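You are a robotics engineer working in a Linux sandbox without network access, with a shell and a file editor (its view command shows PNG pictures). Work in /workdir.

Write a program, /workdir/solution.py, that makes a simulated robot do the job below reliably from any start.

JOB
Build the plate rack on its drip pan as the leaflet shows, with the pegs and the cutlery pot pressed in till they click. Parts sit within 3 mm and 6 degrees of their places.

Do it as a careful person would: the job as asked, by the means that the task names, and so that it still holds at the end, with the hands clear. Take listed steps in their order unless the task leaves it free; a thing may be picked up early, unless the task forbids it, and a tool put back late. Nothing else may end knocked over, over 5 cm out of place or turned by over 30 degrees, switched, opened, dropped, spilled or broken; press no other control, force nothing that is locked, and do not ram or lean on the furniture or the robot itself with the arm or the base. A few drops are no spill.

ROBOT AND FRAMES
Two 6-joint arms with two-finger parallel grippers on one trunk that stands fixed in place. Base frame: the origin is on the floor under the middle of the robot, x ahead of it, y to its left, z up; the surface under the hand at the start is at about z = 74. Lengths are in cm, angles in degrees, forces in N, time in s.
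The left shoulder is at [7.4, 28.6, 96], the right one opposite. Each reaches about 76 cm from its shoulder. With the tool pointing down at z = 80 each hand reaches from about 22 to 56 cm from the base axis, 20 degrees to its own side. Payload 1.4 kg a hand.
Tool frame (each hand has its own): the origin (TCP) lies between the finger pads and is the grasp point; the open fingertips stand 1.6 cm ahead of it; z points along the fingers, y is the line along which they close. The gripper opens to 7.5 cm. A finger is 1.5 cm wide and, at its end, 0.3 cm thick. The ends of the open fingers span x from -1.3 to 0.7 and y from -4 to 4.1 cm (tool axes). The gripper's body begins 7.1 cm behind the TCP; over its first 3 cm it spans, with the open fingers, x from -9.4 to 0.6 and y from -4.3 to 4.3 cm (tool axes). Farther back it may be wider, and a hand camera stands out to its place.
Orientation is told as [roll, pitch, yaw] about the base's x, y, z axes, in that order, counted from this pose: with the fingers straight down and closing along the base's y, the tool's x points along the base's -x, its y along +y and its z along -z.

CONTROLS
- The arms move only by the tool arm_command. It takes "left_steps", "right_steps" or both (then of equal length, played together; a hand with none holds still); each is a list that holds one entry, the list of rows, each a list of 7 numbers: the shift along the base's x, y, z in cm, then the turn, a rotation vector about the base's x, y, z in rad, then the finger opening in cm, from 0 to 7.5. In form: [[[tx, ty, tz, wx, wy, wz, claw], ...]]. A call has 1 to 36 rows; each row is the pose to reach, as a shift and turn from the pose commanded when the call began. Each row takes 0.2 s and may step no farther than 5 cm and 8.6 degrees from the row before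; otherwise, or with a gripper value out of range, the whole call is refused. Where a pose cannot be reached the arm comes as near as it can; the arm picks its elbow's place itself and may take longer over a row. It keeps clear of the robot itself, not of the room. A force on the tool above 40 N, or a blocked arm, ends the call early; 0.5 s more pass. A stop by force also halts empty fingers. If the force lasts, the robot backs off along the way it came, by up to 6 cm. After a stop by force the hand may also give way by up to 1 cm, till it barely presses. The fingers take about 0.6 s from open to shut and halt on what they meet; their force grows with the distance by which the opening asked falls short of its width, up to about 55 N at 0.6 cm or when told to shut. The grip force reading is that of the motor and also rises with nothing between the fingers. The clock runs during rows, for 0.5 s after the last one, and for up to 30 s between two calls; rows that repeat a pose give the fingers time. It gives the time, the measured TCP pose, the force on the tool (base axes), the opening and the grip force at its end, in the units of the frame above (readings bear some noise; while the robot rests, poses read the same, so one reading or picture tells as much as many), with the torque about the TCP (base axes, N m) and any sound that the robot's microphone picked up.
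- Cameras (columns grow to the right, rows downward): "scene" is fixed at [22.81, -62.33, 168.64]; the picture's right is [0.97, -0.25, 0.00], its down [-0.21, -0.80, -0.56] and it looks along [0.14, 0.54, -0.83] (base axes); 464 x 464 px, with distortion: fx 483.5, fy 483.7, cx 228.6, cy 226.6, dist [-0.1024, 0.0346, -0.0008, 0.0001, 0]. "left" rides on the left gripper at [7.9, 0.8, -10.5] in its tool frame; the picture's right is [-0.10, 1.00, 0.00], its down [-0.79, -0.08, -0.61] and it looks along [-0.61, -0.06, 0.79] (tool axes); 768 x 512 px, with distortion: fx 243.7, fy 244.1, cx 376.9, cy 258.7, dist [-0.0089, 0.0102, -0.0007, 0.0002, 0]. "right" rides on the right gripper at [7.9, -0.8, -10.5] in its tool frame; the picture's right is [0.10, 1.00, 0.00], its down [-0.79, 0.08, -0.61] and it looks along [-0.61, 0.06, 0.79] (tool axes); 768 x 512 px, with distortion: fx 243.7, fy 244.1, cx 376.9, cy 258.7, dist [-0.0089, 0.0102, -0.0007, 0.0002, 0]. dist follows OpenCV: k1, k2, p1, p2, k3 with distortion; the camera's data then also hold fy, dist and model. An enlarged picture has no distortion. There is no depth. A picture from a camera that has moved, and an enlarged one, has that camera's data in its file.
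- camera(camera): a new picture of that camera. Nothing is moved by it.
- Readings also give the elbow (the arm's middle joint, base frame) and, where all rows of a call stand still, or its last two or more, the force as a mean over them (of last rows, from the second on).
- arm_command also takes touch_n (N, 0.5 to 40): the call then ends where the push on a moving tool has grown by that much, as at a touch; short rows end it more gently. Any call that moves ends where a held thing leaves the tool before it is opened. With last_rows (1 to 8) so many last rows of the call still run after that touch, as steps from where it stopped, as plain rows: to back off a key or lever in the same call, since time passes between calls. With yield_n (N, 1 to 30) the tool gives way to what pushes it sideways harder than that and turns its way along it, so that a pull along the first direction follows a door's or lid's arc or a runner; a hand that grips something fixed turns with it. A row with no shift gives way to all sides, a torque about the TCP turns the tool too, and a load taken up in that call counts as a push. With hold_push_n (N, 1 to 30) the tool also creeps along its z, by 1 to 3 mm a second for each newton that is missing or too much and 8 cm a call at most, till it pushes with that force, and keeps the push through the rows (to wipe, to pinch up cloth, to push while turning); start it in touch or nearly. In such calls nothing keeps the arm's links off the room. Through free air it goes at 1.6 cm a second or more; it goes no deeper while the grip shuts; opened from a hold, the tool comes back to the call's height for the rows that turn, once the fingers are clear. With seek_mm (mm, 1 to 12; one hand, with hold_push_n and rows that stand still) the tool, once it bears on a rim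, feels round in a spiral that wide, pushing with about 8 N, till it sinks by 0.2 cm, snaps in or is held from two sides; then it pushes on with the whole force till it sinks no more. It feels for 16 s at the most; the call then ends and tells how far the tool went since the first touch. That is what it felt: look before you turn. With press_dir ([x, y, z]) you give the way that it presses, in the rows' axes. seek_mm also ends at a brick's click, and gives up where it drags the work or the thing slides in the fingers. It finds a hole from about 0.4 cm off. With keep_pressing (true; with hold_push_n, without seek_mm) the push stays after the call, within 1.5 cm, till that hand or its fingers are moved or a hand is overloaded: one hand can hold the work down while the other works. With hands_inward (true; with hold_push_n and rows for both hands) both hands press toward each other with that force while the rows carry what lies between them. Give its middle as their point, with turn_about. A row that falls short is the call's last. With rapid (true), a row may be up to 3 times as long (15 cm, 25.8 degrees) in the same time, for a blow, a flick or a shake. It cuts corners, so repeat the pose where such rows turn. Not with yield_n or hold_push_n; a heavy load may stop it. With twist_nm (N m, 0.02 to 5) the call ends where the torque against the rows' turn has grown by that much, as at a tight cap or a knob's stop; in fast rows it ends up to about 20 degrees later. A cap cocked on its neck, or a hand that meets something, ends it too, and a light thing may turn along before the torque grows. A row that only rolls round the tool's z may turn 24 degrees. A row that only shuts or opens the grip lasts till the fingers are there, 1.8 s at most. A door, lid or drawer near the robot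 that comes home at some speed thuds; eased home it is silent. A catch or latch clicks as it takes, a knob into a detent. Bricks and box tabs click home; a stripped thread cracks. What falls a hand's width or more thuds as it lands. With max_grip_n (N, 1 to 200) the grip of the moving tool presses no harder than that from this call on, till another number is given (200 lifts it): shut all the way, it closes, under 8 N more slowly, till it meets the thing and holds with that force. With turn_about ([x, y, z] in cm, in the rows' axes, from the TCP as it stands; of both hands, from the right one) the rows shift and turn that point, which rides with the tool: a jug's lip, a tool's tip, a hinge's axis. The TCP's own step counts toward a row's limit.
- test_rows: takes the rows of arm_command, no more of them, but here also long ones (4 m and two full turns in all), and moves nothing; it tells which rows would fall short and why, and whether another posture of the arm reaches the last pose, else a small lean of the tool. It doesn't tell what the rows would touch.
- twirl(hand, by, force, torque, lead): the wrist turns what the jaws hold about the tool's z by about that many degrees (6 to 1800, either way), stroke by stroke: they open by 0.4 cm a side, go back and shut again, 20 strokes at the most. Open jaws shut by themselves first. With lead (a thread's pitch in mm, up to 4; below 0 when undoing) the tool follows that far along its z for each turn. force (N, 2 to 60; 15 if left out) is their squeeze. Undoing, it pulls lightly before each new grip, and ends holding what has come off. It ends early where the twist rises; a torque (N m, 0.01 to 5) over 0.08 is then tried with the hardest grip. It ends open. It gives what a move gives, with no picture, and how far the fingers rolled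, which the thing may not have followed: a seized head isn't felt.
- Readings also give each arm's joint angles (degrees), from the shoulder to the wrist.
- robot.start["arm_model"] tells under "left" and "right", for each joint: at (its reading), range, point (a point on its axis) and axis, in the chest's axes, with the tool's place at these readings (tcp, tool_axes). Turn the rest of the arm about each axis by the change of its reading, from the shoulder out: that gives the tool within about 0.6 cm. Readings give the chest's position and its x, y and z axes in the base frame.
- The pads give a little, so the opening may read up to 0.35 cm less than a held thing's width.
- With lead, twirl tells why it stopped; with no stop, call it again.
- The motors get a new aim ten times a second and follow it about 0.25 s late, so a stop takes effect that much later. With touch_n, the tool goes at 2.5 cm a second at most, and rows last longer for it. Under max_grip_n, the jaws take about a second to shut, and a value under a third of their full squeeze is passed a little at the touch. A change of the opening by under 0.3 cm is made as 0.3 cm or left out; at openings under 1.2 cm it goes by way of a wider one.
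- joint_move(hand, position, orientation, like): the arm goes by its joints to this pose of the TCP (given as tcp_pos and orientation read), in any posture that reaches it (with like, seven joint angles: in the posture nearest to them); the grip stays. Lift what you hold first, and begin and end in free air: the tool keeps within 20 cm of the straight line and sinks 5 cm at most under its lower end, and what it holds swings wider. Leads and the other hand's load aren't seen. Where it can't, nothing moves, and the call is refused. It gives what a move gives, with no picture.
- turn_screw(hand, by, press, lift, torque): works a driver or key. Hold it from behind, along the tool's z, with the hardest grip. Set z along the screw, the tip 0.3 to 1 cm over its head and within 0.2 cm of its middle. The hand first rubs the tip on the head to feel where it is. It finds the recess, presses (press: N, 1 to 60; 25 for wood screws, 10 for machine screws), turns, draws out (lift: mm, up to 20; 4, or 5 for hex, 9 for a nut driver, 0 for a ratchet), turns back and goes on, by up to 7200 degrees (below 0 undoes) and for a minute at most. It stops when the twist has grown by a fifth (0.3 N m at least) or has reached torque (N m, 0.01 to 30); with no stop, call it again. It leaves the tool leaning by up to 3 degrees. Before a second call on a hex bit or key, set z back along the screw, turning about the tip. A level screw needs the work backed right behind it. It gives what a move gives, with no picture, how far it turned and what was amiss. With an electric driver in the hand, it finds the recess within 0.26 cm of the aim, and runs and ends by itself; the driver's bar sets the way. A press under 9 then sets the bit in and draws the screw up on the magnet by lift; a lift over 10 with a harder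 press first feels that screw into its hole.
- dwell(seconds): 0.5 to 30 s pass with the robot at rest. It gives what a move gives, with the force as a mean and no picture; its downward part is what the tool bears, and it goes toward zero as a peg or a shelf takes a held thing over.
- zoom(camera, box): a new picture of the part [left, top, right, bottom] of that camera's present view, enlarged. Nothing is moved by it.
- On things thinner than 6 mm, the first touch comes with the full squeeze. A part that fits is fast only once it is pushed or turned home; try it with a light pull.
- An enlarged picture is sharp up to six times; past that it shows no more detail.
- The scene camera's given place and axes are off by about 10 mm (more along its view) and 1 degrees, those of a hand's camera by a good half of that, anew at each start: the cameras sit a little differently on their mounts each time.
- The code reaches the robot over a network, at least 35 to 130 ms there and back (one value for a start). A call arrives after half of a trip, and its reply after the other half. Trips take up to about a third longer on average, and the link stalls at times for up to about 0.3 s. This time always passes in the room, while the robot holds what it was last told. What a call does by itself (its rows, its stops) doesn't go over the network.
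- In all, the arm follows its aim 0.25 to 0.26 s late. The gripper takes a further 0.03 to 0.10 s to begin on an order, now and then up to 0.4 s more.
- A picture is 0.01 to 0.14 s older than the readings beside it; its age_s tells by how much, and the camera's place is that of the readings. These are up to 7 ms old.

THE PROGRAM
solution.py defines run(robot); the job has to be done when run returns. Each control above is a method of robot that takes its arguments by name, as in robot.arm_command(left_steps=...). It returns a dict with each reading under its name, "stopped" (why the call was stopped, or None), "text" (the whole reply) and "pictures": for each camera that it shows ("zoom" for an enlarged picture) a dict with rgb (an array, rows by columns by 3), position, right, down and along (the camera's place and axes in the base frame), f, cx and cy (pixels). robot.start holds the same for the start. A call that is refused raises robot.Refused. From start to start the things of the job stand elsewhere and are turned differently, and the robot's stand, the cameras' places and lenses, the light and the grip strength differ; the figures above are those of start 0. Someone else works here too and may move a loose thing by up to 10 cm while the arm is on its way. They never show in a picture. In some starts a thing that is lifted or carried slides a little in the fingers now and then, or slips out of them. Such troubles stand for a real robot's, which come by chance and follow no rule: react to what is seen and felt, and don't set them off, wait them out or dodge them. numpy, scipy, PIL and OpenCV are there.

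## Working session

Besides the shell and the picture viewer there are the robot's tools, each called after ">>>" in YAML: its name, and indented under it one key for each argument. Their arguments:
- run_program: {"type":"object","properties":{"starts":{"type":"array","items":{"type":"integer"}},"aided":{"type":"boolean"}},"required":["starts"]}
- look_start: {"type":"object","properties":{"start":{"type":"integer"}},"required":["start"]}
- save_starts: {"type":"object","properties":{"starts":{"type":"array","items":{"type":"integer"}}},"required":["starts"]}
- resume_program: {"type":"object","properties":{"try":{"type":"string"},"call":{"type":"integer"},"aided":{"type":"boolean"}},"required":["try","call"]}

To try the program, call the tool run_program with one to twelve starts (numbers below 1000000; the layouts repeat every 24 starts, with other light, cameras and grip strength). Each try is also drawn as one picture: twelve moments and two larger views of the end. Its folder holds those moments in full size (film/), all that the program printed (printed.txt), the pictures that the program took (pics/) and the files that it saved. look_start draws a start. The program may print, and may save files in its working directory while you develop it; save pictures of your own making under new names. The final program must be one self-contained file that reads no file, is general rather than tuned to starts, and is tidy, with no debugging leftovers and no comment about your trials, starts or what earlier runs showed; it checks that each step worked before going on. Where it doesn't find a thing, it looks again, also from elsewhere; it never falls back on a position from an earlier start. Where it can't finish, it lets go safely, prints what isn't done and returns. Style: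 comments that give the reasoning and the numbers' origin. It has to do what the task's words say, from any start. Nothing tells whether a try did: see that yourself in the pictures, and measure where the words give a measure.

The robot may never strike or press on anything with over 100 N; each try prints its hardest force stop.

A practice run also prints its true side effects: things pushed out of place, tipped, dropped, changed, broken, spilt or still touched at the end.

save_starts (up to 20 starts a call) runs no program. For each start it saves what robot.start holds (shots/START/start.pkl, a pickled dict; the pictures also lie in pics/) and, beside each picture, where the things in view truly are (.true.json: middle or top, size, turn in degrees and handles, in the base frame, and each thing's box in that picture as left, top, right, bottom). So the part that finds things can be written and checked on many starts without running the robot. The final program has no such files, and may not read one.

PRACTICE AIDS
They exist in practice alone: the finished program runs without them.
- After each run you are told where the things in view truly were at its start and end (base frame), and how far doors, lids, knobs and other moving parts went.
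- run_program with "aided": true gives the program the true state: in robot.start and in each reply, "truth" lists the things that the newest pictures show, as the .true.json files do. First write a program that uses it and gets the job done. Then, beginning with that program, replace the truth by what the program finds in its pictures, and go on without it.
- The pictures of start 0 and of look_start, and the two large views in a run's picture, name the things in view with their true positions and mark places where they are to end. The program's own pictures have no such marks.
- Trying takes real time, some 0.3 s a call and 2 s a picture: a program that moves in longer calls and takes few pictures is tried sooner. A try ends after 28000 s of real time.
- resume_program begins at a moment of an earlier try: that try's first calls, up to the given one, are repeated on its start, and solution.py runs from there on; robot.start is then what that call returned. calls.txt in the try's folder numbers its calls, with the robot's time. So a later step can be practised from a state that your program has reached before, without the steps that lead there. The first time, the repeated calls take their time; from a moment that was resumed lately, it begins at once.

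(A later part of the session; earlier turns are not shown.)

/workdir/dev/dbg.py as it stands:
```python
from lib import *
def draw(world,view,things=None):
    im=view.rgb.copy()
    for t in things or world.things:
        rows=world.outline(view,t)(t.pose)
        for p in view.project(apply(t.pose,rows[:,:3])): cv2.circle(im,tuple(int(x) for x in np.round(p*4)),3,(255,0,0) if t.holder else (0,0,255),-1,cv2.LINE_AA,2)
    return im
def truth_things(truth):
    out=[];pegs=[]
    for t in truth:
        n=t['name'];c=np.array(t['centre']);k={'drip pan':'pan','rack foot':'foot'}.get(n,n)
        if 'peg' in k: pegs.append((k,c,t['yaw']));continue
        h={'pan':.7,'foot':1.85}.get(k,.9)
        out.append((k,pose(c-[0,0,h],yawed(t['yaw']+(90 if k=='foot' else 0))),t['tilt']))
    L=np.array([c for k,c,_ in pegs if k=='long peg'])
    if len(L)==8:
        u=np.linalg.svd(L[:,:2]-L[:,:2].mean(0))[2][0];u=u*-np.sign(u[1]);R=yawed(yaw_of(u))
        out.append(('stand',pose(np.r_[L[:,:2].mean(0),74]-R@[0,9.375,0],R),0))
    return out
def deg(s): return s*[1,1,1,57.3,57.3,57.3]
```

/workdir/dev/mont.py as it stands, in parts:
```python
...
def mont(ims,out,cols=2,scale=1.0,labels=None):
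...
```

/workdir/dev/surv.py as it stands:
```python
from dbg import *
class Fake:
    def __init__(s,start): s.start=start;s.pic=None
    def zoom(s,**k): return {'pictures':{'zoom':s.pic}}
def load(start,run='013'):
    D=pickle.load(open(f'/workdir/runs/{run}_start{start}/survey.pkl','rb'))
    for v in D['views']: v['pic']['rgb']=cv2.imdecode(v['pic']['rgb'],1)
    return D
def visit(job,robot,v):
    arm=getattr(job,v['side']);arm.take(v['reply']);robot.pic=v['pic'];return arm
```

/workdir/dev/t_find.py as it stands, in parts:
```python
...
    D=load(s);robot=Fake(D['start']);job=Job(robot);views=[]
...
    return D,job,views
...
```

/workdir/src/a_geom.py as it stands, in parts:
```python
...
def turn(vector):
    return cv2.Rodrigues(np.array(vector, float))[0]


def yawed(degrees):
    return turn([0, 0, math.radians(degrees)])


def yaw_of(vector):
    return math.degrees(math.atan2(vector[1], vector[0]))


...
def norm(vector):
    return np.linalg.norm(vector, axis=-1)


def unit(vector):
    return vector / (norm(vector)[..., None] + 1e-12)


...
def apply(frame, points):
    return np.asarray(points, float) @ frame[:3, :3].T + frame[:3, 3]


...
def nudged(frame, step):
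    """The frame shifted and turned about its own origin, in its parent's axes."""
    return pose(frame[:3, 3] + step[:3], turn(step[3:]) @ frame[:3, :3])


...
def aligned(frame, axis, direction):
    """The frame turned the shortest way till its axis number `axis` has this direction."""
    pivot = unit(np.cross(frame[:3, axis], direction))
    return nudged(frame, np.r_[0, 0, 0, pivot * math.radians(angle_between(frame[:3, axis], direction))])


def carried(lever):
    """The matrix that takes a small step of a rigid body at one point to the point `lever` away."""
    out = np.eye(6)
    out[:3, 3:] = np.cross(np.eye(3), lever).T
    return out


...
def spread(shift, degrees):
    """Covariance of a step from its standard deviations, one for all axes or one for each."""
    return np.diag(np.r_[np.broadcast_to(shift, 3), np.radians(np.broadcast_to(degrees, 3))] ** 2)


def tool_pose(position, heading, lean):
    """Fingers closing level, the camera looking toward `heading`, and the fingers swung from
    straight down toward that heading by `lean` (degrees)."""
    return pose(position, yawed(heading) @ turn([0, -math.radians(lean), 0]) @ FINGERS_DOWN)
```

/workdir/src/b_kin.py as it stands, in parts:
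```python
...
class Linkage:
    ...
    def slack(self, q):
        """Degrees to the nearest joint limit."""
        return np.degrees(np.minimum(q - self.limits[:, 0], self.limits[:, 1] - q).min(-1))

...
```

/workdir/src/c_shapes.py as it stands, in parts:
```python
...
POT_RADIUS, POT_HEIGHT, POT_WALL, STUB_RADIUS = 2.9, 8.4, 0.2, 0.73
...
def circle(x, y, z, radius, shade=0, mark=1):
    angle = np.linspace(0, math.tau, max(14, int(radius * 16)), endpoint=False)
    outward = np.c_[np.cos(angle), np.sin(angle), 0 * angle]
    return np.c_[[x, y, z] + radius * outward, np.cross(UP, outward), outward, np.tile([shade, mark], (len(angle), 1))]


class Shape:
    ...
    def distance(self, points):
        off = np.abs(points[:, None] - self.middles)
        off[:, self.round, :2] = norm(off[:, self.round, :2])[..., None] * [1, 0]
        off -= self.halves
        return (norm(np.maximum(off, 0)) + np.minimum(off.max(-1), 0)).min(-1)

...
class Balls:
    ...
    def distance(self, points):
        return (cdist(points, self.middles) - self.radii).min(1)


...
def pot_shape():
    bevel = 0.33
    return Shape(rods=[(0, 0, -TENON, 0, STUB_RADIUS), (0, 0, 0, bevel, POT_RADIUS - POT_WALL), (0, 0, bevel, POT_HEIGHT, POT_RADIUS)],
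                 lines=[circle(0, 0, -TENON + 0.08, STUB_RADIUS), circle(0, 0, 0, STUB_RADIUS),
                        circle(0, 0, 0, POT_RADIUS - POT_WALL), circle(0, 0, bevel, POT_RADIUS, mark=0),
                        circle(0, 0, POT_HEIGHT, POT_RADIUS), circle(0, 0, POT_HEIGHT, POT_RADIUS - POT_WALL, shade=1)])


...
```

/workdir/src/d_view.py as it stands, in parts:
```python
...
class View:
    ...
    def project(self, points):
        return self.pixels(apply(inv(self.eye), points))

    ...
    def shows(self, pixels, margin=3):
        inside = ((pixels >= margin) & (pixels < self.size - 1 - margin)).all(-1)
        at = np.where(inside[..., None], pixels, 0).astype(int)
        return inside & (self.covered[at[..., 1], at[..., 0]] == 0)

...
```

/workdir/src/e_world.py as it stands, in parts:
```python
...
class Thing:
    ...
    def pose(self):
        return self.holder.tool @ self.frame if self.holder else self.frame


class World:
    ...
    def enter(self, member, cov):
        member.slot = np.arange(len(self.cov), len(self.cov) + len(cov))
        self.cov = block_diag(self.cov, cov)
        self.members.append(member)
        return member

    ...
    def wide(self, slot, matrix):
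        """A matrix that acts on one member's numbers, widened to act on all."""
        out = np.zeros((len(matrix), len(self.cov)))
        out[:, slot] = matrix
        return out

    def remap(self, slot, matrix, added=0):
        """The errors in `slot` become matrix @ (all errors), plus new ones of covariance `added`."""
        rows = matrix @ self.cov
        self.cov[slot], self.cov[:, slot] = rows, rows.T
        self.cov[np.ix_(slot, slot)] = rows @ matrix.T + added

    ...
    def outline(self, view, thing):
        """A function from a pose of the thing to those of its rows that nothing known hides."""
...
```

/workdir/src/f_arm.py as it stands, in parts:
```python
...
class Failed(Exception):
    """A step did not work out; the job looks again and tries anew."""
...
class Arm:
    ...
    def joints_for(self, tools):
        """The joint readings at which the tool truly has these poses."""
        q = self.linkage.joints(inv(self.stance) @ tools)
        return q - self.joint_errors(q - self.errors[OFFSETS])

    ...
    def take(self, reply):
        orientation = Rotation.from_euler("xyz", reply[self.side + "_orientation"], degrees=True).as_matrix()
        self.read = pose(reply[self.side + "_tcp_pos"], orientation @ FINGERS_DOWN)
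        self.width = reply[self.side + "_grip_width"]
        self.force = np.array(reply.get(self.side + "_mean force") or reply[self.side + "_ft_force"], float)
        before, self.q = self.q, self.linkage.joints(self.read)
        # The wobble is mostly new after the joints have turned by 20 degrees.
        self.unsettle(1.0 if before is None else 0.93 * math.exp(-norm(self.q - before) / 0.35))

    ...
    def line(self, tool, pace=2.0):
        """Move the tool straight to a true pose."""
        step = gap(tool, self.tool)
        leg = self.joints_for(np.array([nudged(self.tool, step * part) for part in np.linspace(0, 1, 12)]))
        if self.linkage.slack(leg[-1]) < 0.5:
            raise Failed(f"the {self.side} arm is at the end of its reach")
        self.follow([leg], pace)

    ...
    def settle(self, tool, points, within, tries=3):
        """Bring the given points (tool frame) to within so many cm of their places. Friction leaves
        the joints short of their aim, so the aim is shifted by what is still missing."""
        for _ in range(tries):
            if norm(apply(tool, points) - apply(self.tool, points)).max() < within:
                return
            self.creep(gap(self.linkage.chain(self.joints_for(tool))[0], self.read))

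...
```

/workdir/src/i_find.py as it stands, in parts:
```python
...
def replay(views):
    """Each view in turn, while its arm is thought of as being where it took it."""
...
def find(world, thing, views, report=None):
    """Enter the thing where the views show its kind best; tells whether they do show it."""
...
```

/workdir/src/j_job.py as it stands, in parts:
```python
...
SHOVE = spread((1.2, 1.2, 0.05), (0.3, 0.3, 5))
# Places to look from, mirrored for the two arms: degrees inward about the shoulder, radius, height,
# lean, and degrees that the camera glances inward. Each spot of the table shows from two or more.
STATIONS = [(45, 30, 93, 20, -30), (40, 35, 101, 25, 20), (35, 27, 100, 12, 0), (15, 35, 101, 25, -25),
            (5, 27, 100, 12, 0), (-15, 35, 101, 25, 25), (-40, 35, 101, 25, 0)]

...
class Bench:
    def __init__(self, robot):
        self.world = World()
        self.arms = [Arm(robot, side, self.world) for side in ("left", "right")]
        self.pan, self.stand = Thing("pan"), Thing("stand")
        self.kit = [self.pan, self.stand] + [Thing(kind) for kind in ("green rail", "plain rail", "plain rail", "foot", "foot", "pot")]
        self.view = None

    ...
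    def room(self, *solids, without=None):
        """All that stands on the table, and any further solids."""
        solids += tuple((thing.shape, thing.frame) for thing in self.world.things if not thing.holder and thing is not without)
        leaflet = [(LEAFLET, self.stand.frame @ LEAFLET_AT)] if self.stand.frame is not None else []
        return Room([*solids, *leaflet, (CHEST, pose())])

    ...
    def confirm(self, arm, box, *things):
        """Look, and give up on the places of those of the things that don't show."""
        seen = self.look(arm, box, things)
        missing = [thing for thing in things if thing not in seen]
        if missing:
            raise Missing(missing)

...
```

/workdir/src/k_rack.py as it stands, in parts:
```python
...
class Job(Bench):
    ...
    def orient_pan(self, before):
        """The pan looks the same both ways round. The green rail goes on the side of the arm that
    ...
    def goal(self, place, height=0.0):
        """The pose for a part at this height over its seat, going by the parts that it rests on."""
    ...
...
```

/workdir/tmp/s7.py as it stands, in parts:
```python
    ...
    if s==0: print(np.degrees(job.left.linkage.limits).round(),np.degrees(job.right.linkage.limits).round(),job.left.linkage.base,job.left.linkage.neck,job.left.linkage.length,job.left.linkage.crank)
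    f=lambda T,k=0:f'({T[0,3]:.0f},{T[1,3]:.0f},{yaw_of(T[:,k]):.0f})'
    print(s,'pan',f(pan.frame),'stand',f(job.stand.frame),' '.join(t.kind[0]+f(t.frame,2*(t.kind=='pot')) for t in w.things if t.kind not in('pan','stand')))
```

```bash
        return {arm: stances(arm, self.room(without=without), place.kind, self.goal(place), how.grasps)[0] + how.fitting for arm in self.arms}

    def choose(self, place):
        """The arm, the part and the grasp that serve this place best."""
        how = HANDLING[place.kind]
        stock = [(thing, thing.frame) for thing in self.world.things if thing.kind == place.kind and thing not in self.pan.riders]
        stock = stock or [(slot, self.stand.frame @ pose((*slot[1], COLLAR_TOP))) for slot in self.slots if slot[0] == place.kind]
        finish, options = self.finishing(place, without=stock[0][0] if len(stock) == 1 else None), []
        for arm, (source, frame) in itertools.product(self.arms, stock):
            costs, spins = stances(arm, self.room(), place.kind, frame, how.grasps)
            options += [(costs[k] + how.carrying[k], finish[arm][k], arm, source, spins[k] @ how.grasps[k])
                        for k in np.flatnonzero(np.isfinite(costs))]
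        if not options:
            raise Failed(f"no hand can get at a {place.kind}")
        best = min(options, key=lambda option: option[0] + option[1])
        for again in (False, True):
            if best[0] + best[1] > (np.inf if again else 2 * HAND_OVER) or np.isinf(best[1]):
                for count, (cost, _, arm, source, grasp) in enumerate(sorted(options, key=lambda option: option[0])):
                    if count >= 8 and (again or count >= 30 or np.isfinite(best[1])) or again and np.isfinite(best[1]):
                        break
                    rest = self.onward(arm, place.kind, grasp, finish, again)[0]
                    best = min(best, (cost, rest, arm, source, grasp), key=lambda option: option[0] + option[1])
        if np.isinf(best[1]):
            raise Failed(f"no grasp serves for the {place.name}")
        arm, source, grasp = best[2:]
        if not isinstance(source, Thing):
            self.slots.remove(source)
            self.stand.shape = stand_shape(self.slots)
            source = self.world.spawn(Thing(place.kind), self.stand, pose((*source[1], COLLAR_TOP)), spread(0.04, 1))
            self.kit.append(source)
        return arm, source, grasp

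    def fetch(self, place):
        """A part for this place, held so that it can be fitted, and its frame turned to suit."""
        thing = next((thing for thing in self.world.things if thing.holder), None)
        if not thing:
            arm, thing, grasp = self.choose(place)
            self.pick(arm, thing, grasp)
        how = HANDLING[place.kind]
        for _ in range(3):
            grasp = inv(thing.frame)
            cost, spins = stances(thing.holder, self.room(), place.kind, self.goal(place), grasp[None], 0.5)
            if np.isfinite(cost[0]) and how.fits(grasp):
                thing.frame = thing.frame @ inv(spins[0])
                return thing
            cost, meeting, theirs = self.onward(thing.holder, place.kind, grasp, self.finishing(place), True)
            if np.isinf(cost):
                break
            self.pass_over(thing, meeting, theirs)
        raise Failed(f"the {place.kind} cannot be brought to its place as it is held")

    # -- Fitting it

    def line_up(self, place, thing, aside):
        """Bring the part over the mouth, by sight."""
        arm, box = thing.holder, CLOSE if place.pressed else WIDE
        for _ in range(5):
            self.confirm(arm, box, thing)
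            over = pose(aside) @ self.goal(place, place.mouth + HOVER)
            miss = apply(thing.pose, place.points) - apply(over, place.points)
            if norm(miss * [1, 1, 0.4]).max() < place.within:
                return
            arm.settle(over @ inv(thing.frame), apply(thing.frame, place.points), 0.7 * place.within)

    def lower(self, place, thing, aside):
        """Go down in small steps, steering till the mouth is passed, till the arm trails its aim by
        4 mm: that is 2 to 4 N. Tells whether the part went in."""
        arm, lag = thing.holder, 0.0
        arm.aim = arm.read
        while lag < 0.4:
            height = self.offsets(place, thing)[:, 2].mean()
            if height < (0.7 if place.pressed else -0.15):
                break
            step, drop = np.zeros(6), 0.22 if height > place.mouth - 0.5 else 0.35
            if height > place.mouth:
                step = 0.6 * gap(pose(aside) @ self.goal(place, height) @ inv(thing.frame), arm.tool)
            step[2] = -drop
            arm.creep(step)
            lag = max(0.0, lag + drop - height + self.offsets(place, thing)[:, 2].mean())
        arm.unsettle(0.5, 2)
        self.confirm(arm, CLOSE if place.pressed else WIDE, thing)
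        return self.offsets(place, thing)[:, 2].max() < (place.mouth - 0.17 if place.pressed else 0.25)

    def press(self, place, thing):
        """Push harder and harder, keeping the part upright over its hole, till it clicks."""
        arm = thing.holder
        try:
            for force in FORCES:
                if arm.clicks:
                    break
                height = self.offsets(place, thing)[0, 2]
                arm.push(self.goal(place, height) @ inv(thing.frame), force, thing.pose[:3, 3])
                arm.unsettle(0.7, 2)
                self.world.loosen([thing], between_pads(thing, spread((0.1, 0.02, 0.1), (0.2, 2, 0.2))))
                self.look(arm, CLOSE)
        finally:
            height = 0 if arm.clicks else self.offsets(place, thing)[0, 2]
            arm.push(self.goal(place, height) @ inv(thing.frame), 0, thing.pose[:3, 3])

    def let_go(self, thing):
        arm = thing.holder
        self.world.hand_over(thing, None)
        self.world.loosen([thing], spread(0.12, 1))
        arm.grip(HANDLING[thing.kind].opening)
        arm.unsettle(0, 1.5)
        arm.line(backed(arm.tool, BACK))

    def fit(self, place, thing):
        arm, held = thing.holder, inv(thing.frame)
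        inward = unit((arm.linkage.base - self.goal(place)[:3, 3]) * [1, 1, 0])
        above = [pose(back * inward) @ self.goal(place, up) @ held for up, back in ((7, 0), (7, 3), (6, 6), (4.5, 2))]
        start = self.first_free(arm, above, 1.5)
        self.travel(arm, self.goal(place, LIFT) @ held if start is None else start)
        self.confirm(arm, WIDE, thing, self.pan)
        arm.clicks = 0
        for along, across in TRIES:
            aside = yawed(yaw_of(thing.pose[:3, 3] - arm.eye[:3, 3])) @ [along, across, 0]
            self.travel(arm, self.goal(place, place.mouth + HOVER + 0.2) @ inv(thing.frame), 1.5)
            self.line_up(place, thing, aside)
            if self.lower(place, thing, aside):
                break
            arm.line(raised(arm.tool, 2.2))
            self.world.loosen([thing], between_pads(thing, spread((0.1, 0.02, 0.1), (0.2, 1, 0.2))))
            self.confirm(arm, WIDE, thing)
        else:
            raise Failed(f"the {place.name} does not go in")
        if place.pressed:
            self.press(place, thing)
        self.let_go(thing)
        self.world.loosen([self.pan, *self.pan.riders], spread((0.04, 0.04, 0), (0, 0, 0.15)))
        for rider in self.pan.riders:
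            self.world.loosen([rider], spread((0.03, 0.03, 0.01), 0.1))
        if arm.clicks and place.pressed:
            return self.fasten(place, thing)
        self.confirm(arm, WIDE, thing)
        miss = self.offsets(place, thing)
        if abs(miss[:, 2]).max() > 0.22 or norm(miss).max() > 0.4:
            raise Failed(f"the {place.name} is not seated")
        if place.pressed:
            return self.fasten(place, thing)
        self.world.assume(thing, self.goal(place), spread((0.15, 0.15, 0.03), (0.3, 0.1, 0.8)), self.pan)
        self.pan.riders.append(thing)
        place.thing = thing

    def fasten(self, place, thing):
        """A part that has clicked in is one piece with its rail."""
        rail = place.bases[0]
        self.world.forget(thing)
        self.kit.remove(thing)
        rail.thing.shape = rail.thing.shape.bearing(thing.shape, *(inv(rail.local) @ place.local)[:3, 3])
        place.thing = thing

    # -- The whole

    def recover(self, trouble):
        """Get the hands clear, and give up on the places of what has gone missing or left a hand."""
        lost = list(getattr(trouble, "things", ()))
        for arm in self.arms:
            load = self.held(arm)
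            if load and not HANDLING[load.kind].fills(arm.width):
                lost.append(load)
            elif load:
                lost = [thing for thing in lost if thing is not load]
                self.world.loosen([load], between_pads(load, 4 * SLIDE))
                arm.line(raised(arm.tool, LIFT))
        for thing in dict.fromkeys(lost + (self.pan.riders if self.pan in lost else [])):
            self.world.forget(thing)
        for arm in self.arms:
            if not self.held(arm) and arm.opening < 1:
                arm.grip(min(FULL_OPEN, arm.width + 2))
            if not self.held(arm):
                arm.line(backed(arm.tool, BACK / 2))

    def build(self):
        self.gather()
        self.places = leaflet_places(self.pan.frame, self.arms[1].linkage.base)
        for place in self.places:
            for _ in range(4):
                try:
                    self.gather()
                    self.fit(place, self.fetch(place))
                    break
                except Failed as trouble:
                    print(f"{place.name}: {trouble}; trying again")
                    self.recover(trouble)
            else:
                raise Failed(f"the {place.name} could not be fitted")
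        for arm in self.arms:
            self.park(arm)


def run(robot):
    job = Job(robot)
    try:
        job.build()
    except Failed as trouble:
        print("Not done:", trouble)
E
python - <<'E'
def sub(p,*pairs):
    s=open(p).read()
    for a,b in pairs:
        assert s.count(a)==1,(p,a,s.count(a))
        s=s.replace(a,b)
    open(p,'w').write(s)
sub('/workdir/src/f_arm.py',('''class Arm:''','''class Missing(Failed):
    def __init__(self, things):
        super().__init__("the " + " and the ".join(thing.kind for thing in things) + " did not show where expected")
        self.things = things


class Arm:'''))
sub('/workdir/src/c_shapes.py',("PAN_HALF, PAN_RIM, PAN_FLOOR, PAN_CORNER = np.array([15.83, 11.13]), 1.37, 0.4, 1.6\n","PAN_HALF, PAN_RIM, PAN_FLOOR, PAN_CORNER = np.array([15.83, 11.13]), 1.37, 0.4, 1.6\nLUG_HEIGHT = 0.4                         # of the pockets that take the feet\n"))
sub('/workdir/src/h_grasp.py',
('''        self.grasps, self.carrying, self.fitting = (np.array(column) for column in zip(*grasps))
''','''        self.grasps, self.carrying, self.fitting = (np.array(column) for column in zip(*grasps))

    def fills(self, width):
        """Whether the fingers may be holding such a part; the pads give by up to 0.35 cm."""
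        return min(self.widths) - 0.5 < width < max(self.widths) + 0.3

    def fits(self, grasp):
        """Whether the fingers come from far enough above the part to fit it."""
        return grasp[2, 2] < -0.3
'''),
('''def tightness(clearance):
    return np.where(clearance > 0.2, 0.25 / np.maximum(clearance, 0.2), np.inf)
''','''def tightness(clearance):
    return np.where(clearance > 0.2, 0.3 / np.maximum(clearance, 0.2), np.inf)
'''),
('''def strain(arm, tools):
    """A cost for nearness to the joints' limits and for a bent wrist; inf where out of reach."""
    q = arm.joints_for(tools)
    slack = arm.linkage.slack(q)
    return np.where(slack > 3, 6''','''def strain(arm, tools, margin=1.0):
    """A cost for nearness to the joints' limits and for a bent wrist; inf where out of reach."""
    q = arm.joints_for(tools)
    slack = arm.linkage.slack(q)
    return np.where(slack > 4 * margin, 6'''),
('''def stances(arm, room, kind, frame, grasps):
    """For each grasp of a part that rests at this pose: the cost of its best spin, and that spin."""
''','''def stances(arm, room, kind, frame, grasps, margin=1.0):
    """For each grasp of a part that rests at this pose: the cost of its best spin, and that spin.
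    Plans keep the full margins, so that a grasp that turns out a little off still serves."""
'''),
('''    cost = strain(arm, passed).max(0)
    # The fingers of a lying part must close level, or they would roll it.
    cost[abs(tools[..., 2, 1] - frame[2, 1] * (len(how.spins) < 3)) > 0.1] = np.inf
    within = np.isfinite(cost)
    if within.any():
        free = room.clearance(arm, passed[:, within].reshape(-1, 4, 4), hand_balls(how.opening))
        cost[within] += tightness(free.reshape(len(passed), -1).min(0))
''','''    # The fingers must point down and close about level.
    cost, within = np.full(tools.shape[:2], np.inf), (tools[..., 2, 2] < -0.3) & (abs(tools[..., 2, 1]) < 0.4)
    cost[within] = strain(arm, passed[:, within], margin).max(0) + 3 * abs(tools[within][:, 2, 1])
    within = np.isfinite(cost)
    if within.any():
        free = room.clearance(arm, passed[:, within].reshape(-1, 4, 4), hand_balls(how.opening))
        cost[within] += tightness(free.reshape(len(passed), -1).min(0) + 0.6 * (1 - margin))
'''),
('''def upright_grasps(''','''def pin_grasps():
    """A foot that lies across the way of the arm, and too far off for a steep hand, by its middle pin."""
    return [(tool_pose([0, 0, FOOT[2] + 0.5], heading, lean) @ pose((-0.3, 0, -1.2)), 2.0 + 0.02 * lean, 1.0)
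            for heading in (50, 70, 90, 110, 130) for lean in (25, 35, 45)]


def upright_grasps('''),
('''Handling([FOOT[1]], 1.8, (0, 180), bar_grasps(8))''','''Handling([2 * PIN_RADIUS, FOOT[1]], 1.8, (0, 180), bar_grasps(8) + pin_grasps())'''))
E
cat > dev/t_find.py <<'E'
from surv import *
def views_of(s):
    D=load(s);robot=Fake(D['start']);job=Job(robot);views=[]
    for v in sorted([v for v in D['views'] if v['st'] in STATIONS],key=lambda v:(v['side'],STATIONS.index(v['st']))):
        arm=visit(job,robot,v);job.look(arm,WIDE,fingers=sum(x.arm is arm for x in views)<3);views.append(job.view)
        if v['st']==STATIONS[-1]: arm.q=arm.q+[.5*np.sign(arm.q[0]),0,0,0,0,0];arm.amend(0)
    return D,job,views
def match(k,T,tr):
    for kk,U,_ in tr:
        if kk==k and norm(T[:2,3]-U[:2,3])<2 and abs(wrap(yaw_of(T[:,2*(k=='pot')])-yaw_of(U[:,2*(k=='pot')]),360 if k in('green rail','stand','pot') else 180))<6: return True
if __name__=='__main__':
    for s in map(int,sys.argv[1:]):
        D,job,views=views_of(s);tr=truth_things(D['truth'])+[('pot',pickle.load(open(f'/workdir/tmp/pot{s}.pkl','rb'))[0],0)];w=job.world;t0=time.time();out=[]
        for n,t in enumerate(job.kit):
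            rep=[];ok=find(w,t,views,rep);k=t.kind
            out.append(f"{k[:2]}{'' if ok and match(k,t.frame,tr) else '!!'} {max([v for v,T in rep if match(k,T,tr)]+[0])*100:.0f}/{max([v for v,T in rep if not match(k,T,tr)]+[0])*100:.0f}")
        print(s,' | '.join(out),round(time.time()-t0),flush=True)
E
(python dev/t_find.py 0 1 2 3 4 5 > tmp/o1 2>&1 &  python dev/t_find.py 6 7 8 9 10 11 > tmp/o2 2>&1; wait); cat tmp/o1 tmp/o2
```

```text
Traceback (most recent call last):
  File "/workdir/dev/t_find.py", line 13, in <module>
    D,job,views=views_of(s);tr=truth_things(D['truth'])+[('pot',pickle.load(open(f'/workdir/tmp/pot{s}.pkl','rb'))[0],0)];w=job.world;t0=time.time();out=[]
                ~~~~~~~~^^^
  File "/workdir/dev/t_find.py", line 5, in views_of
    arm=visit(job,robot,v);job.look(arm,WIDE,fingers=sum(x.arm is arm for x in views)<3);views.append(job.view)
  File "/workdir/dev/surv.py", line 10, in visit
    arm=getattr(job,v['side']);arm.take(v['reply']);robot.pic=v['pic'];return arm
AttributeError: 'Job' object has no attribute 'left'
Traceback (most recent call last):
  File "/workdir/dev/t_find.py", line 13, in <module>
    D,job,views=views_of(s);tr=truth_things(D['truth'])+[('pot',pickle.load(open(f'/workdir/tmp/pot{s}.pkl','rb'))[0],0)];w=job.world;t0=time.time();out=[]
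                ~~~~~~~~^^^
  File "/workdir/dev/t_find.py", line 5, in views_of
    arm=visit(job,robot,v);job.look(arm,WIDE,fingers=sum(x.arm is arm for x in views)<3);views.append(job.view)
  File "/workdir/dev/surv.py", line 10, in visit
    arm=getattr(job,v['side']);arm.take(v['reply']);robot.pic=v['pic'];return arm
AttributeError: 'Job' object has no attribute 'left'
```

```bash
cd /workdir && sed -i "s/arm=getattr(job,v\['side'\]);/arm=job.arms[v['side']=='right'];/" dev/surv.py && sed -i "/STATIONS\[-1\]/d" dev/t_find.py && (python dev/t_find.py 0 1 2 3 4 5 > tmp/o1 2>&1 &  python dev/t_find.py 6 7 8 9 10 11 > tmp/o2 2>&1; wait); cat tmp/o1 tmp/o2
```

```text
0 pa 77/0 | st 61/46 | gr 72/60 | pl 73/46 | pl 68/35 | fo 60/0 | fo 66/0 | po 59/56 35
1 pa 71/63 | st 54/33 | gr 68/51 | pl 72/63 | pl 71/50 | fo 55/32 | fo 48/38 | po 57/44 34
2 pa 73/39 | st 62/44 | gr 64/48 | pl 72/59 | pl 71/59 | fo 58/0 | fo 54/0 | po 60/44 36
3 pa 70/0 | st 56/42 | gr 77/60 | pl 76/57 | pl 74/50 | fo 59/0 | fo 55/40 | po 58/42 35
4 pa 76/40 | st 57/41 | gr 66/51 | pl 66/53 | pl 64/52 | fo 51/0 | fo 57/27 | po 52/40 31
5 pa 78/0 | st 63/46 | gr 78/64 | pl 66/47 | pl 61/48 | fo 60/34 | fo 55/32 | po!! 0/0 31
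6 pa 63/45 | st 56/0 | gr 66/42 | pl 62/48 | pl 61/49 | fo 50/0 | fo 42/0 | po 57/39 40
7 pa 70/55 | st 53/0 | gr 68/53 | pl 66/45 | pl 66/46 | fo 57/0 | fo 54/37 | po 61/46 31
8 pa 65/46 | st 60/44 | gr 78/60 | pl 74/58 | pl 73/57 | fo 58/0 | fo 57/0 | po 62/38 37
9 pa 57/65 | st 52/37 | gr 48/40 | pl 55/43 | pl 54/41 | fo 52/0 | fo 55/31 | po 66/42 35
10 pa 73/59 | st 61/0 | gr 77/59 | pl 76/66 | pl 76/55 | fo 60/0 | fo 59/53 | po 54/38 32
11 pa 69/49 | st 61/43 | gr 79/61 | pl 76/48 | pl 74/49 | fo 61/0 | fo 59/31 | po 61/53 35
```

```bash
cd /workdir && cat > tmp/s11.py <<'E'
import sys;sys.path.insert(0,'/workdir/dev')
from t_find import *
s=int(sys.argv[1]);D,job,views=views_of(s);w=job.world
for t in job.kit:
    rep=[];ok=find(w,t,views,rep)
    if t.kind in sys.argv[2:]: print(t.kind,[(round(v*100),T[:3,3].round(1).tolist(),round(yaw_of(T[:,2*(t.kind=='pot')]))) for v,T in rep if v])
print([(k,T[:3,3].round(1).tolist()) for k,T,_ in truth_things(D['truth']) if k=='pan'],job.pan.frame[:3,3])
print([np.degrees(a.errors[:6]).round(1) for a in job.arms])
mont([draw(w,v) for v in replay(views)],f'/workdir/tmp/f{s}.png',4,.55)
E
python tmp/s11.py 0 pot & python tmp/s11.py 9 pan; wait
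```

```text
pot [(56, [53.4, -35.4, 76.7], 23), (51, [53.5, -35.4, 76.6], 23), (30, [58.5, -34.4, 77.0], 113), (20, [60.1, -34.4, 77.2], 128), (59, [61.1, -32.0, 76.8], -157), (59, [61.1, -31.9, 76.8], -156), (25, [56.3, -27.4, 76.7], -55)]
[('pan', [32.4, 5.2, 74.0])] [32.59  5.35 74.  ]
[array([-0.1, -0.5,  0.2, -1.4,  1.4,  5.4]), array([ 0.8,  0.3,  0.3, -2.3, -3.1,  0.1])]
pan [(50, [43.1, 14.7, 74.0], 166), (59, [42.7, 14.3, 74.0], 169), (54, [42.2, 13.3, 74.0], 167), (35, [40.8, -14.2, 74.0], 89), (48, [44.8, -14.9, 74.0], -1), (22, [61.8, -32.2, 74.0], -1)]
[('pan', [42.7, 13.4, 74.0])] [42.64 13.47 74.01]
[array([-0.2, -0.1,  0.3, -3.2, -0.7, -2.4]), array([ 0. ,  0.3,  0. ,  2.3, -0.8,  1. ])]
```

View /workdir/tmp/f9.png

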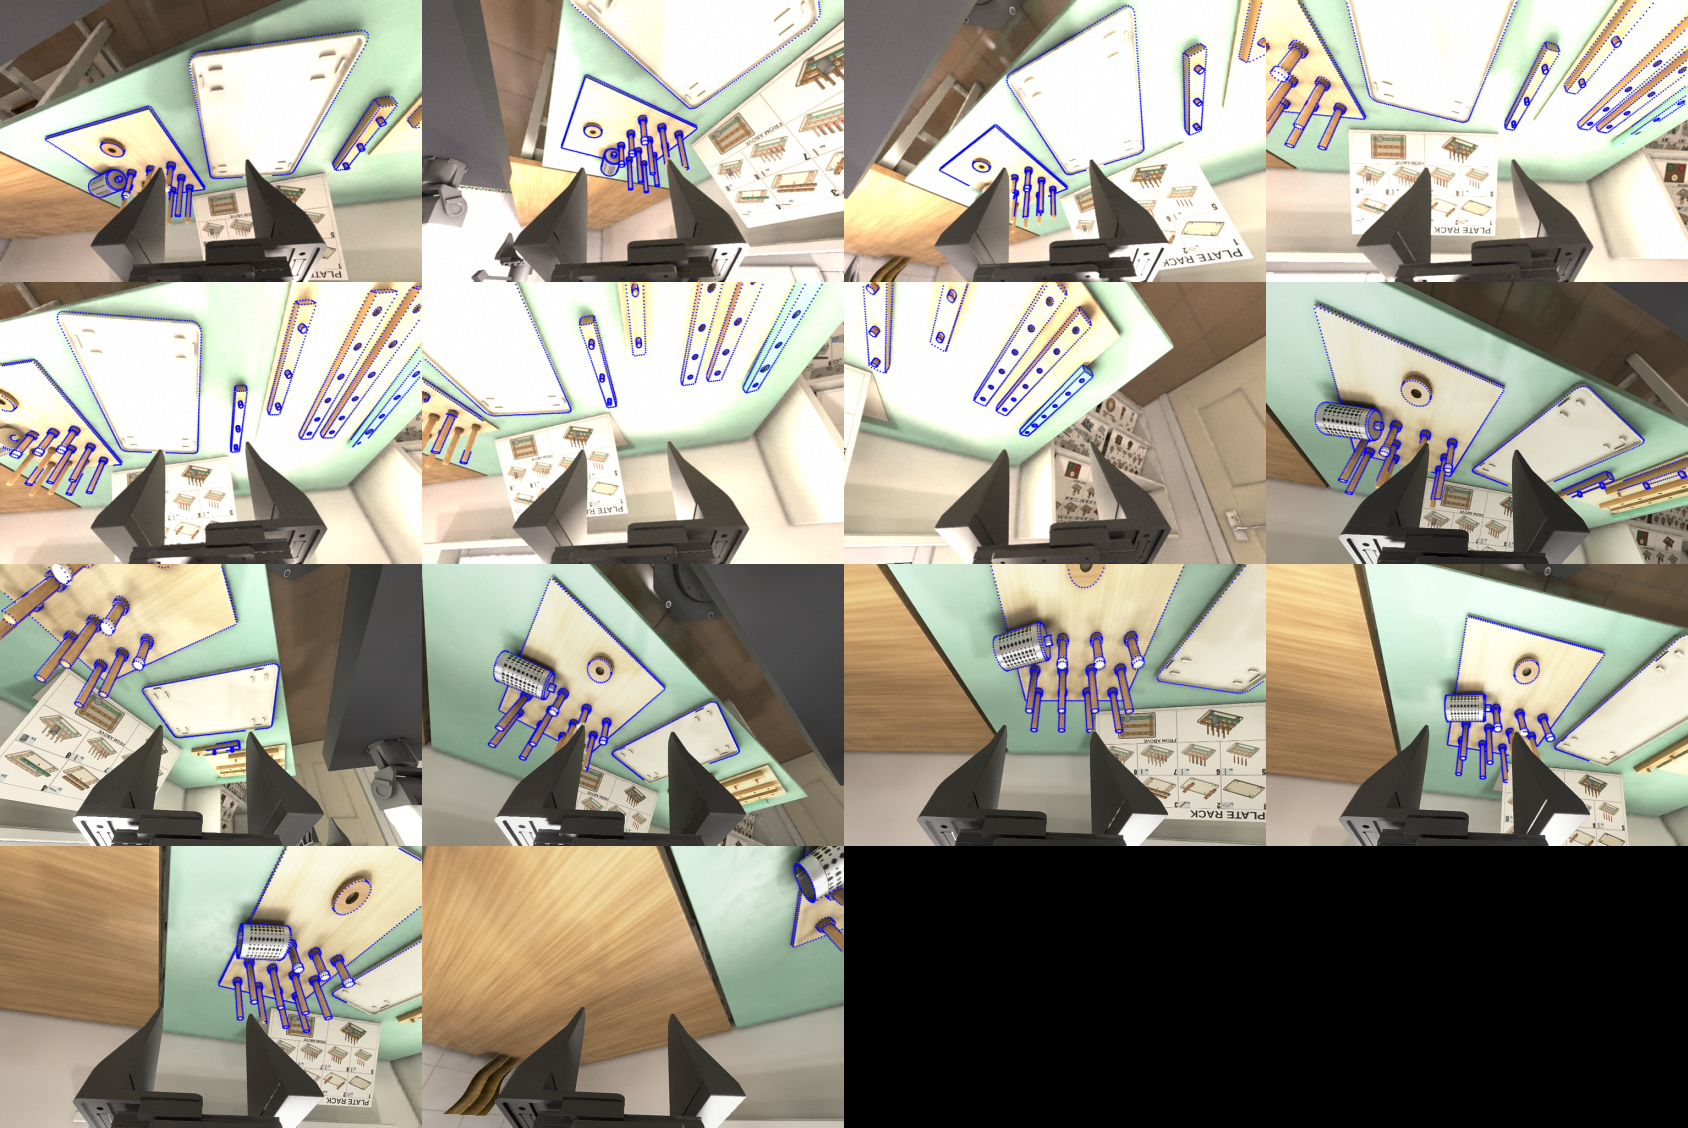

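```bash
cd /workdir && python - <<'E'
p='/workdir/src/c_shapes.py';s=open(p).read()
s=s.replace('''                        circle(0, 0, 0, POT_RADIUS - POT_WALL), circle(0, 0, bevel, POT_RADIUS, mark=0),
                        circle(0, 0, POT_HEIGHT, POT_RADIUS), circle(''','''                        circle(0, 0, 0, POT_RADIUS - POT_WALL, mark=0), circle(0, 0, bevel, POT_RADIUS, mark=0),
                        circle(0, 0, POT_HEIGHT, POT_RADIUS, mark=0), circle(''')
open(p,'w').write(s)
E
cat > tmp/s12.py <<'E'
import sys;sys.path.insert(0,'/workdir/dev')
from t_find import *
D,job,views=views_of(1);v=views[0]
def cover(sts):
    X,Y=np.meshgrid(np.arange(16,72,4),np.arange(76,-60,-6));P=np.dstack([X,Y,0*X+77]);n=0
    for arm in job.arms:
        inw=-np.sign(arm.linkage.base[1])
        for a,r,z,l,g in sts:
            T=tool_pose([*(arm.linkage.base+yawed(inw*a)@[r,0,0])[:2],z],inw*(a+g),l);assert arm.linkage.slack(arm.joints_for(T))>4,(a,r)
            v.eye=T@arm.mount;n=n+(v.shows(v.project(P),35)&(norm(P-v.eye[:3,3])<48)&(apply(inv(v.eye),P)[...,2]>5))
    return [f'{y:4d} '+''.join(str(min(9,k)) for k in row) for y,row in zip(Y[:,0],n)]
for l in zip(cover(STATIONS),cover(STATIONS+[(15,22,95,0,0)]),cover(STATIONS+[(20,22,97,-5,0),(-25,22,97,-5,0)]),cover(STATIONS+[(35,24,97,-12,0),(-10,22,97,-12,0),(-45,24,97,-5,0)])): print(*l)
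E
python tmp/s12.py
```

```text
  76 01111111000000   76 01111111000000   76 01111111000000   76 12111111000000
  70 00111111110000   70 00111111110000   70 11222111110000   70 11111111110000
  64 00011111221000   64 00011111221000   64 11122111221000   64 12123321221000
  58 00001222222100   58 00001222222100   58 11111222222100   58 22223443222100
  52 00001234322100   52 00002345422100   52 11112456322100   52 22223444322100
  46 00001134442210   46 00012245552210   46 11123356642210   46 22224134442210
  40 00001134444110   40 00112245554110   40 11223356654110   40 22234467654110
  34 00011155664210   34 01122265664210   34 12233366664210   34 12344488884210
  28 00023455553210   28 01134565553210   28 12245666553210   28 22356788764210
  22 00144565555110   22 11255676665110   22 12366787765110   22 22377786555110
  16 11355675553220   16 22466786653220   16 22577897753220   16 33577885553220
  10 24666577753200   10 36887578853200   10 46897798753200   10 57888799853200
   4 34788879865200    4 56999879865200    4 56998879865200    4 57899999865200
  -2 36788889765200   -2 58999989765200   -2 58999889765200   -2 59899989765200
  -8 34667697873200   -8 46889698873200   -8 56889898873200   -8 67889898873200
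 -14 24655676552220  -14 35766787652220  -14 35877898652220  -14 57877896552220
 -20 00144565555110  -20 11255676665110  -20 12366787755110  -20 22367676555110
 -26 00024455554210  -26 01135566554210  -26 12246665554210  -26 22357788765210
 -32 00011255664210  -32 01122365664210  -32 12233366664210  -32 13344588884210
 -38 00001145543210  -38 00112256653210  -38 12223367753210  -38 22334478763210
 -44 00001134443210  -44 00112245553210  -44 11223356643210  -44 22224234443210
 -50 00001234432210  -50 00002345532210  -50 11123456432210  -50 22223444432210
 -56 00001223222100  -56 00001223222100  -56 11112223222100  -56 22223444222100
```

```bash
cd /workdir && python - <<'E'
def sub(p,*pairs):
    s=open(p).read()
    for a,b in pairs:
        assert s.count(a)==1,(p,a,s.count(a))
        s=s.replace(a,b)
    open(p,'w').write(s)
sub('/workdir/src/j_job.py',('''STATIONS = [(45, 30, 93, 20, -30), (40, 35, 101, 25, 20), (35, 27, 100, 12, 0), (15, 35, 101, 25, -25),
            (5, 27, 100, 12, 0), (-15, 35, 101, 25, 25), (-40, 35, 101, 25, 0)]''',
'''STATIONS = [(35, 27, 100, 12, 0), (45, 30, 93, 20, -30), (40, 35, 101, 25, 20), (35, 24, 97, -12, 0), (15, 35, 101, 25, -25),
            (5, 27, 100, 12, 0), (-10, 22, 97, -12, 0), (-15, 35, 101, 25, 25), (-40, 35, 101, 25, 0), (-45, 24, 97, -5, 0)]'''),
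('''        self.confirm(arm, WIDE, thing)
        arm.settle(backed''','''        self.confirm(arm, WIDE, thing)
        if thing.kind in REVERSALS and self.world.reverse_if_better(thing, self.view, REVERSALS[thing.kind]):
            raise Failed(f"the {thing.kind} lies the other way round")
        arm.settle(backed'''),
('''# Places to look from''','''# Parts whose ends may be mixed up from afar, with the pose that swaps the ends.
REVERSALS = {"green rail": pose(rotation=yawed(180)), "pot": pose(POT_HEIGHT * UP, turn([math.pi, 0, 0]))}
# Places to look from'''))
s=open('/workdir/src/e_world.py').read()
s+='''
    def reverse_if_better(self, thing, view, reversal):
        """Swap the ends of a thing that was just seen if its marks show clearly better that way."""
        frame, loose = thing.frame @ reversal, spread(0.25, 1)
        fit = view.fit(self.outline(view, thing), frame, loose)
        better = fit and fit.marks > thing.last_fit.marks + 0.08 and fit.support > thing.last_fit.support - 0.03
        if better:
            self.remap(thing.slot, self.wide(thing.slot, carried(frame[:3, 3] - thing.frame[:3, 3])), loose)
            thing.frame = nudged(frame, fit.step)
        return better
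'''
open('/workdir/src/e_world.py','w').write(s)
E
cat > dev/layouts.py <<'E'
from surv import *
class Sim:
    """perfect kinematic robot"""
    def __init__(s,start):
        s.start=start;s.T={k:pose(start[k+'_tcp_pos'],Rotation.from_euler('xyz',start[k+'_orientation'],degrees=True).as_matrix()@FINGERS_DOWN) for k in('left','right')};s.w={'left':7.5,'right':7.5};s.rows=0;s.holdw=1
    def arm_command(s,**k):
        for side in s.T:
            if side+'_steps' in k:
                rows=np.array(k[side+'_steps'][0]);P=[pose()]+[pose(r[:3],turn(r[3:6])) for r in rows];s.rows+=len(rows)+2.5
                for a,b in zip(P,P[1:]): g=gap(b,a);assert norm(g[:3])<5 and norm(g[3:])<.15,g
                assert len(rows)<=36
                s.T[side]=nudged(s.T[side],rows[-1,:6]);s.w[side]=max(rows[-1,6],s.holdw)
        out={'text':'','stopped':None}
        for side,T in s.T.items():
            out.update({side+'_tcp_pos':T[:3,3],side+'_orientation':Rotation.from_matrix(T[:3,:3]@FINGERS_DOWN).as_euler('xyz',degrees=True),side+'_grip_width':s.w[side],side+'_ft_force':[0,0,0]})
        return out
def desc(g): return f'x{g[0,3]:.0f}z{g[2,3]:.1f}l{math.degrees(math.acos(-g[2,2])):.0f}'
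class Dry(Job):
    def gather(s): pass
    def look(s,arm,box,watched=(),fingers=False): arm.given_mount=pose((7.9,0,-10.5));s.view=None;arm.robot.rows+=6;return s.world.things
    def close_on(s,arm,thing,grasp):
        arm.robot.holdw=max(HANDLING[thing.kind].widths)-.1;s.log.append(f'{thing.kind[0]}:{arm.side[0].upper()}{desc(grasp)}');super().close_on(arm,thing,grasp)
    def press(s,place,thing): thing.holder.line(s.goal(place)@inv(thing.frame));thing.holder.clicks=1
    def lower(s,place,thing,aside): thing.holder.line(s.goal(place)@inv(thing.frame));return True
    def pass_over(s,*a): s.log.append('=>');super().pass_over(*a)
    def recover(s,t): s.log.append(f'TROUBLE {t}');raise t
World.reverse_if_better=lambda *a:False
def layout(s,rng=None):
    D=load(s);job=Dry(Sim(D['start']));job.log=[];w=job.world;tr=truth_things(D['truth'])
    T=pickle.load(open(f'/workdir/tmp/pot{s}.pkl','rb'))[0];T=aligned(T,2,unit(T[:3,2]*[1,1,0]));T[2,3]=76.9+.8*(s not in(0,2,3,4));tr.append(('pot',T,0))
    for t in job.kit:
        i=[k for k,_,_ in tr].index(t.kind);t.frame=tr.pop(i)[1]
        if t.kind in('foot','plain rail','green rail'): t.frame[2,3]=max(t.frame[2,3],74)
        w.enter(t,spread(.1,.5))
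    if rng is not None:
        shift=pose((*rng.uniform(-4,4,2),0))
        for t in job.kit: t.frame=shift@t.frame
        pot=job.kit[-1]
        for _ in range(200):
            c=apply(job.stand.frame,(*rng.uniform([-35,-15],[22,25]),0));F=pose((*c[:2],77.7),yawed(rng.uniform(0,360)))@pose((-4.2,0,0),turn([0,math.pi/2,0]))
            if 22<c[0]<60 and c[1]>-55 and job.room(without=pot).distance(apply(F,np.linspace((0,0,1),(0,0,7.4),6))).min()>2.85: pot.frame=F;break
        g=job.kit[2]
        if rng.random()<.4: g.frame=g.frame@pose(rotation=yawed(180))
    job.orient_pan(None)
    return job
if __name__=='__main__':
    for s in map(int,sys.argv[1:]):
        job=layout(s%12,np.random.default_rng(s) if s>11 else None);t0=time.time()
        try: job.build()
        except Failed as e: job.log.append(f'FAILED {e}')
        f=lambda T,k=0:f'({T[0,3]:.0f},{T[1,3]:.0f},{yaw_of(T[:,k]):.0f})'
        print(s,f(job.pan.frame),' '.join(x for i,x in enumerate(job.log) if x[0] not in 'ls' or int(x[-2:].replace('l',''))>45),'cpu',round(time.time()-t0),'t',round(job.arms[0].robot.rows*.2),flush=True)
E
(python dev/layouts.py 0 1 2 3 4 5 > tmp/o1 2>&1 &  python dev/layouts.py 6 7 8 9 10 11 > tmp/o2 2>&1; wait); cat tmp/o1 tmp/o2
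```

```text
0 (32,5,-2) f:Lx0z2.2l10 f:Lx0z2.2l10 p:Lx0z2.2l10 p:Lx0z2.2l10 g:Lx0z2.2l10 => g:Rx-12z2.0l48 => g:Lx3z2.1l0 p:Rx0z4.0l60 cpu 52 t 480
1 (37,12,-90) f:Lx0z2.2l10 f:Lx0z2.2l10 p:Lx0z2.2l10 p:Lx0z2.2l10 g:Lx0z2.2l10 p:Lx0z2.2l105 => p:Rx0z7.6l15 cpu 59 t 460
2 (45,11,-90) f:Lx0z2.2l10 f:Lx0z2.2l10 p:Lx0z2.2l10 p:Lx0z2.2l10 g:Lx0z2.2l10 l:Rx0z7.5l46 p:Rx0z2.2l105 => p:Lx0z6.6l15 cpu 54 t 460
3 (45,2,10) f:Lx0z2.2l10 f:Lx0z2.2l30 p:Lx0z2.2l10 p:Lx0z2.2l10 g:Lx6z2.2l30 => g:Rx-6z2.1l40 p:Rx0z2.2l105 => p:Lx0z7.6l33 cpu 41 t 464
4 (45,15,-85) f:Lx0z2.2l10 f:Lx0z2.2l10 p:Lx0z2.2l10 p:Lx-3z2.2l30 g:Lx0z2.2l10 l:Lx0z7.5l46 p:Rx0z2.2l75 => p:Lx0z7.6l15 cpu 35 t 475
5 (36,6,-90) f:Lx0z2.2l10 f:Rx-4z2.2l10 p:Lx0z2.2l10 p:Lx0z2.2l10 g:Lx0z2.2l10 p:Rx0z6.6l46 cpu 36 t 440
6 (49,7,-98) f:Lx0z2.2l10 f:Lx0z2.2l20 p:Lx-3z2.2l20 => p:Rx12z2.2l20 p:Lx0z2.2l10 g:Lx0z2.2l10 l:Rx0z7.5l52 l:Rx0z7.5l46 p:Rx0z2.2l105 => p:Lx0z6.6l15 cpu 30 t 478
right foot: no grasp serves for the right foot; trying again
7 (50,5,-7) f:Lx0z2.2l10 TROUBLE no grasp serves for the right foot FAILED no grasp serves for the right foot cpu 1 t 23
8 (50,12,-90) f:Lx0z2.2l10 f:Lx0z2.2l20 p:Lx0z2.1l40 p:Lx0z2.2l10 g:Lx0z2.2l10 l:Lx0z7.5l52 l:Rx0z7.5l52 l:Rx0z7.5l46 l:Rx0z7.5l52 p:Rx0z2.2l105 => p:Lx0z6.6l15 cpu 32 t 463
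9 (43,13,-12) f:Lx0z2.2l10 f:Lx0z2.2l20 p:Lx0z2.2l10 p:Lx0z2.2l10 g:Lx0z2.2l30 l:Lx0z7.5l46 p:Rx0z2.2l105 => p:Lx0z6.6l15 cpu 43 t 458
10 (41,-4,-93) f:Lx0z2.2l10 f:Rx-2z2.2l30 p:Lx-3z2.2l20 p:Lx0z2.2l10 g:Lx0z2.2l10 p:Rx0z2.2l105 => p:Lx0z6.6l25 cpu 48 t 466
11 (49,10,-90) f:Lx0z2.2l10 f:Lx-2z2.1l40 p:Lx0z2.2l30 p:Lx0z2.2l10 g:Lx0z2.2l10 l:Rx0z7.5l46 l:Rx0z7.5l46 p:Rx0z2.2l90 => p:Lx0z6.6l25 cpu 46 t 467
```

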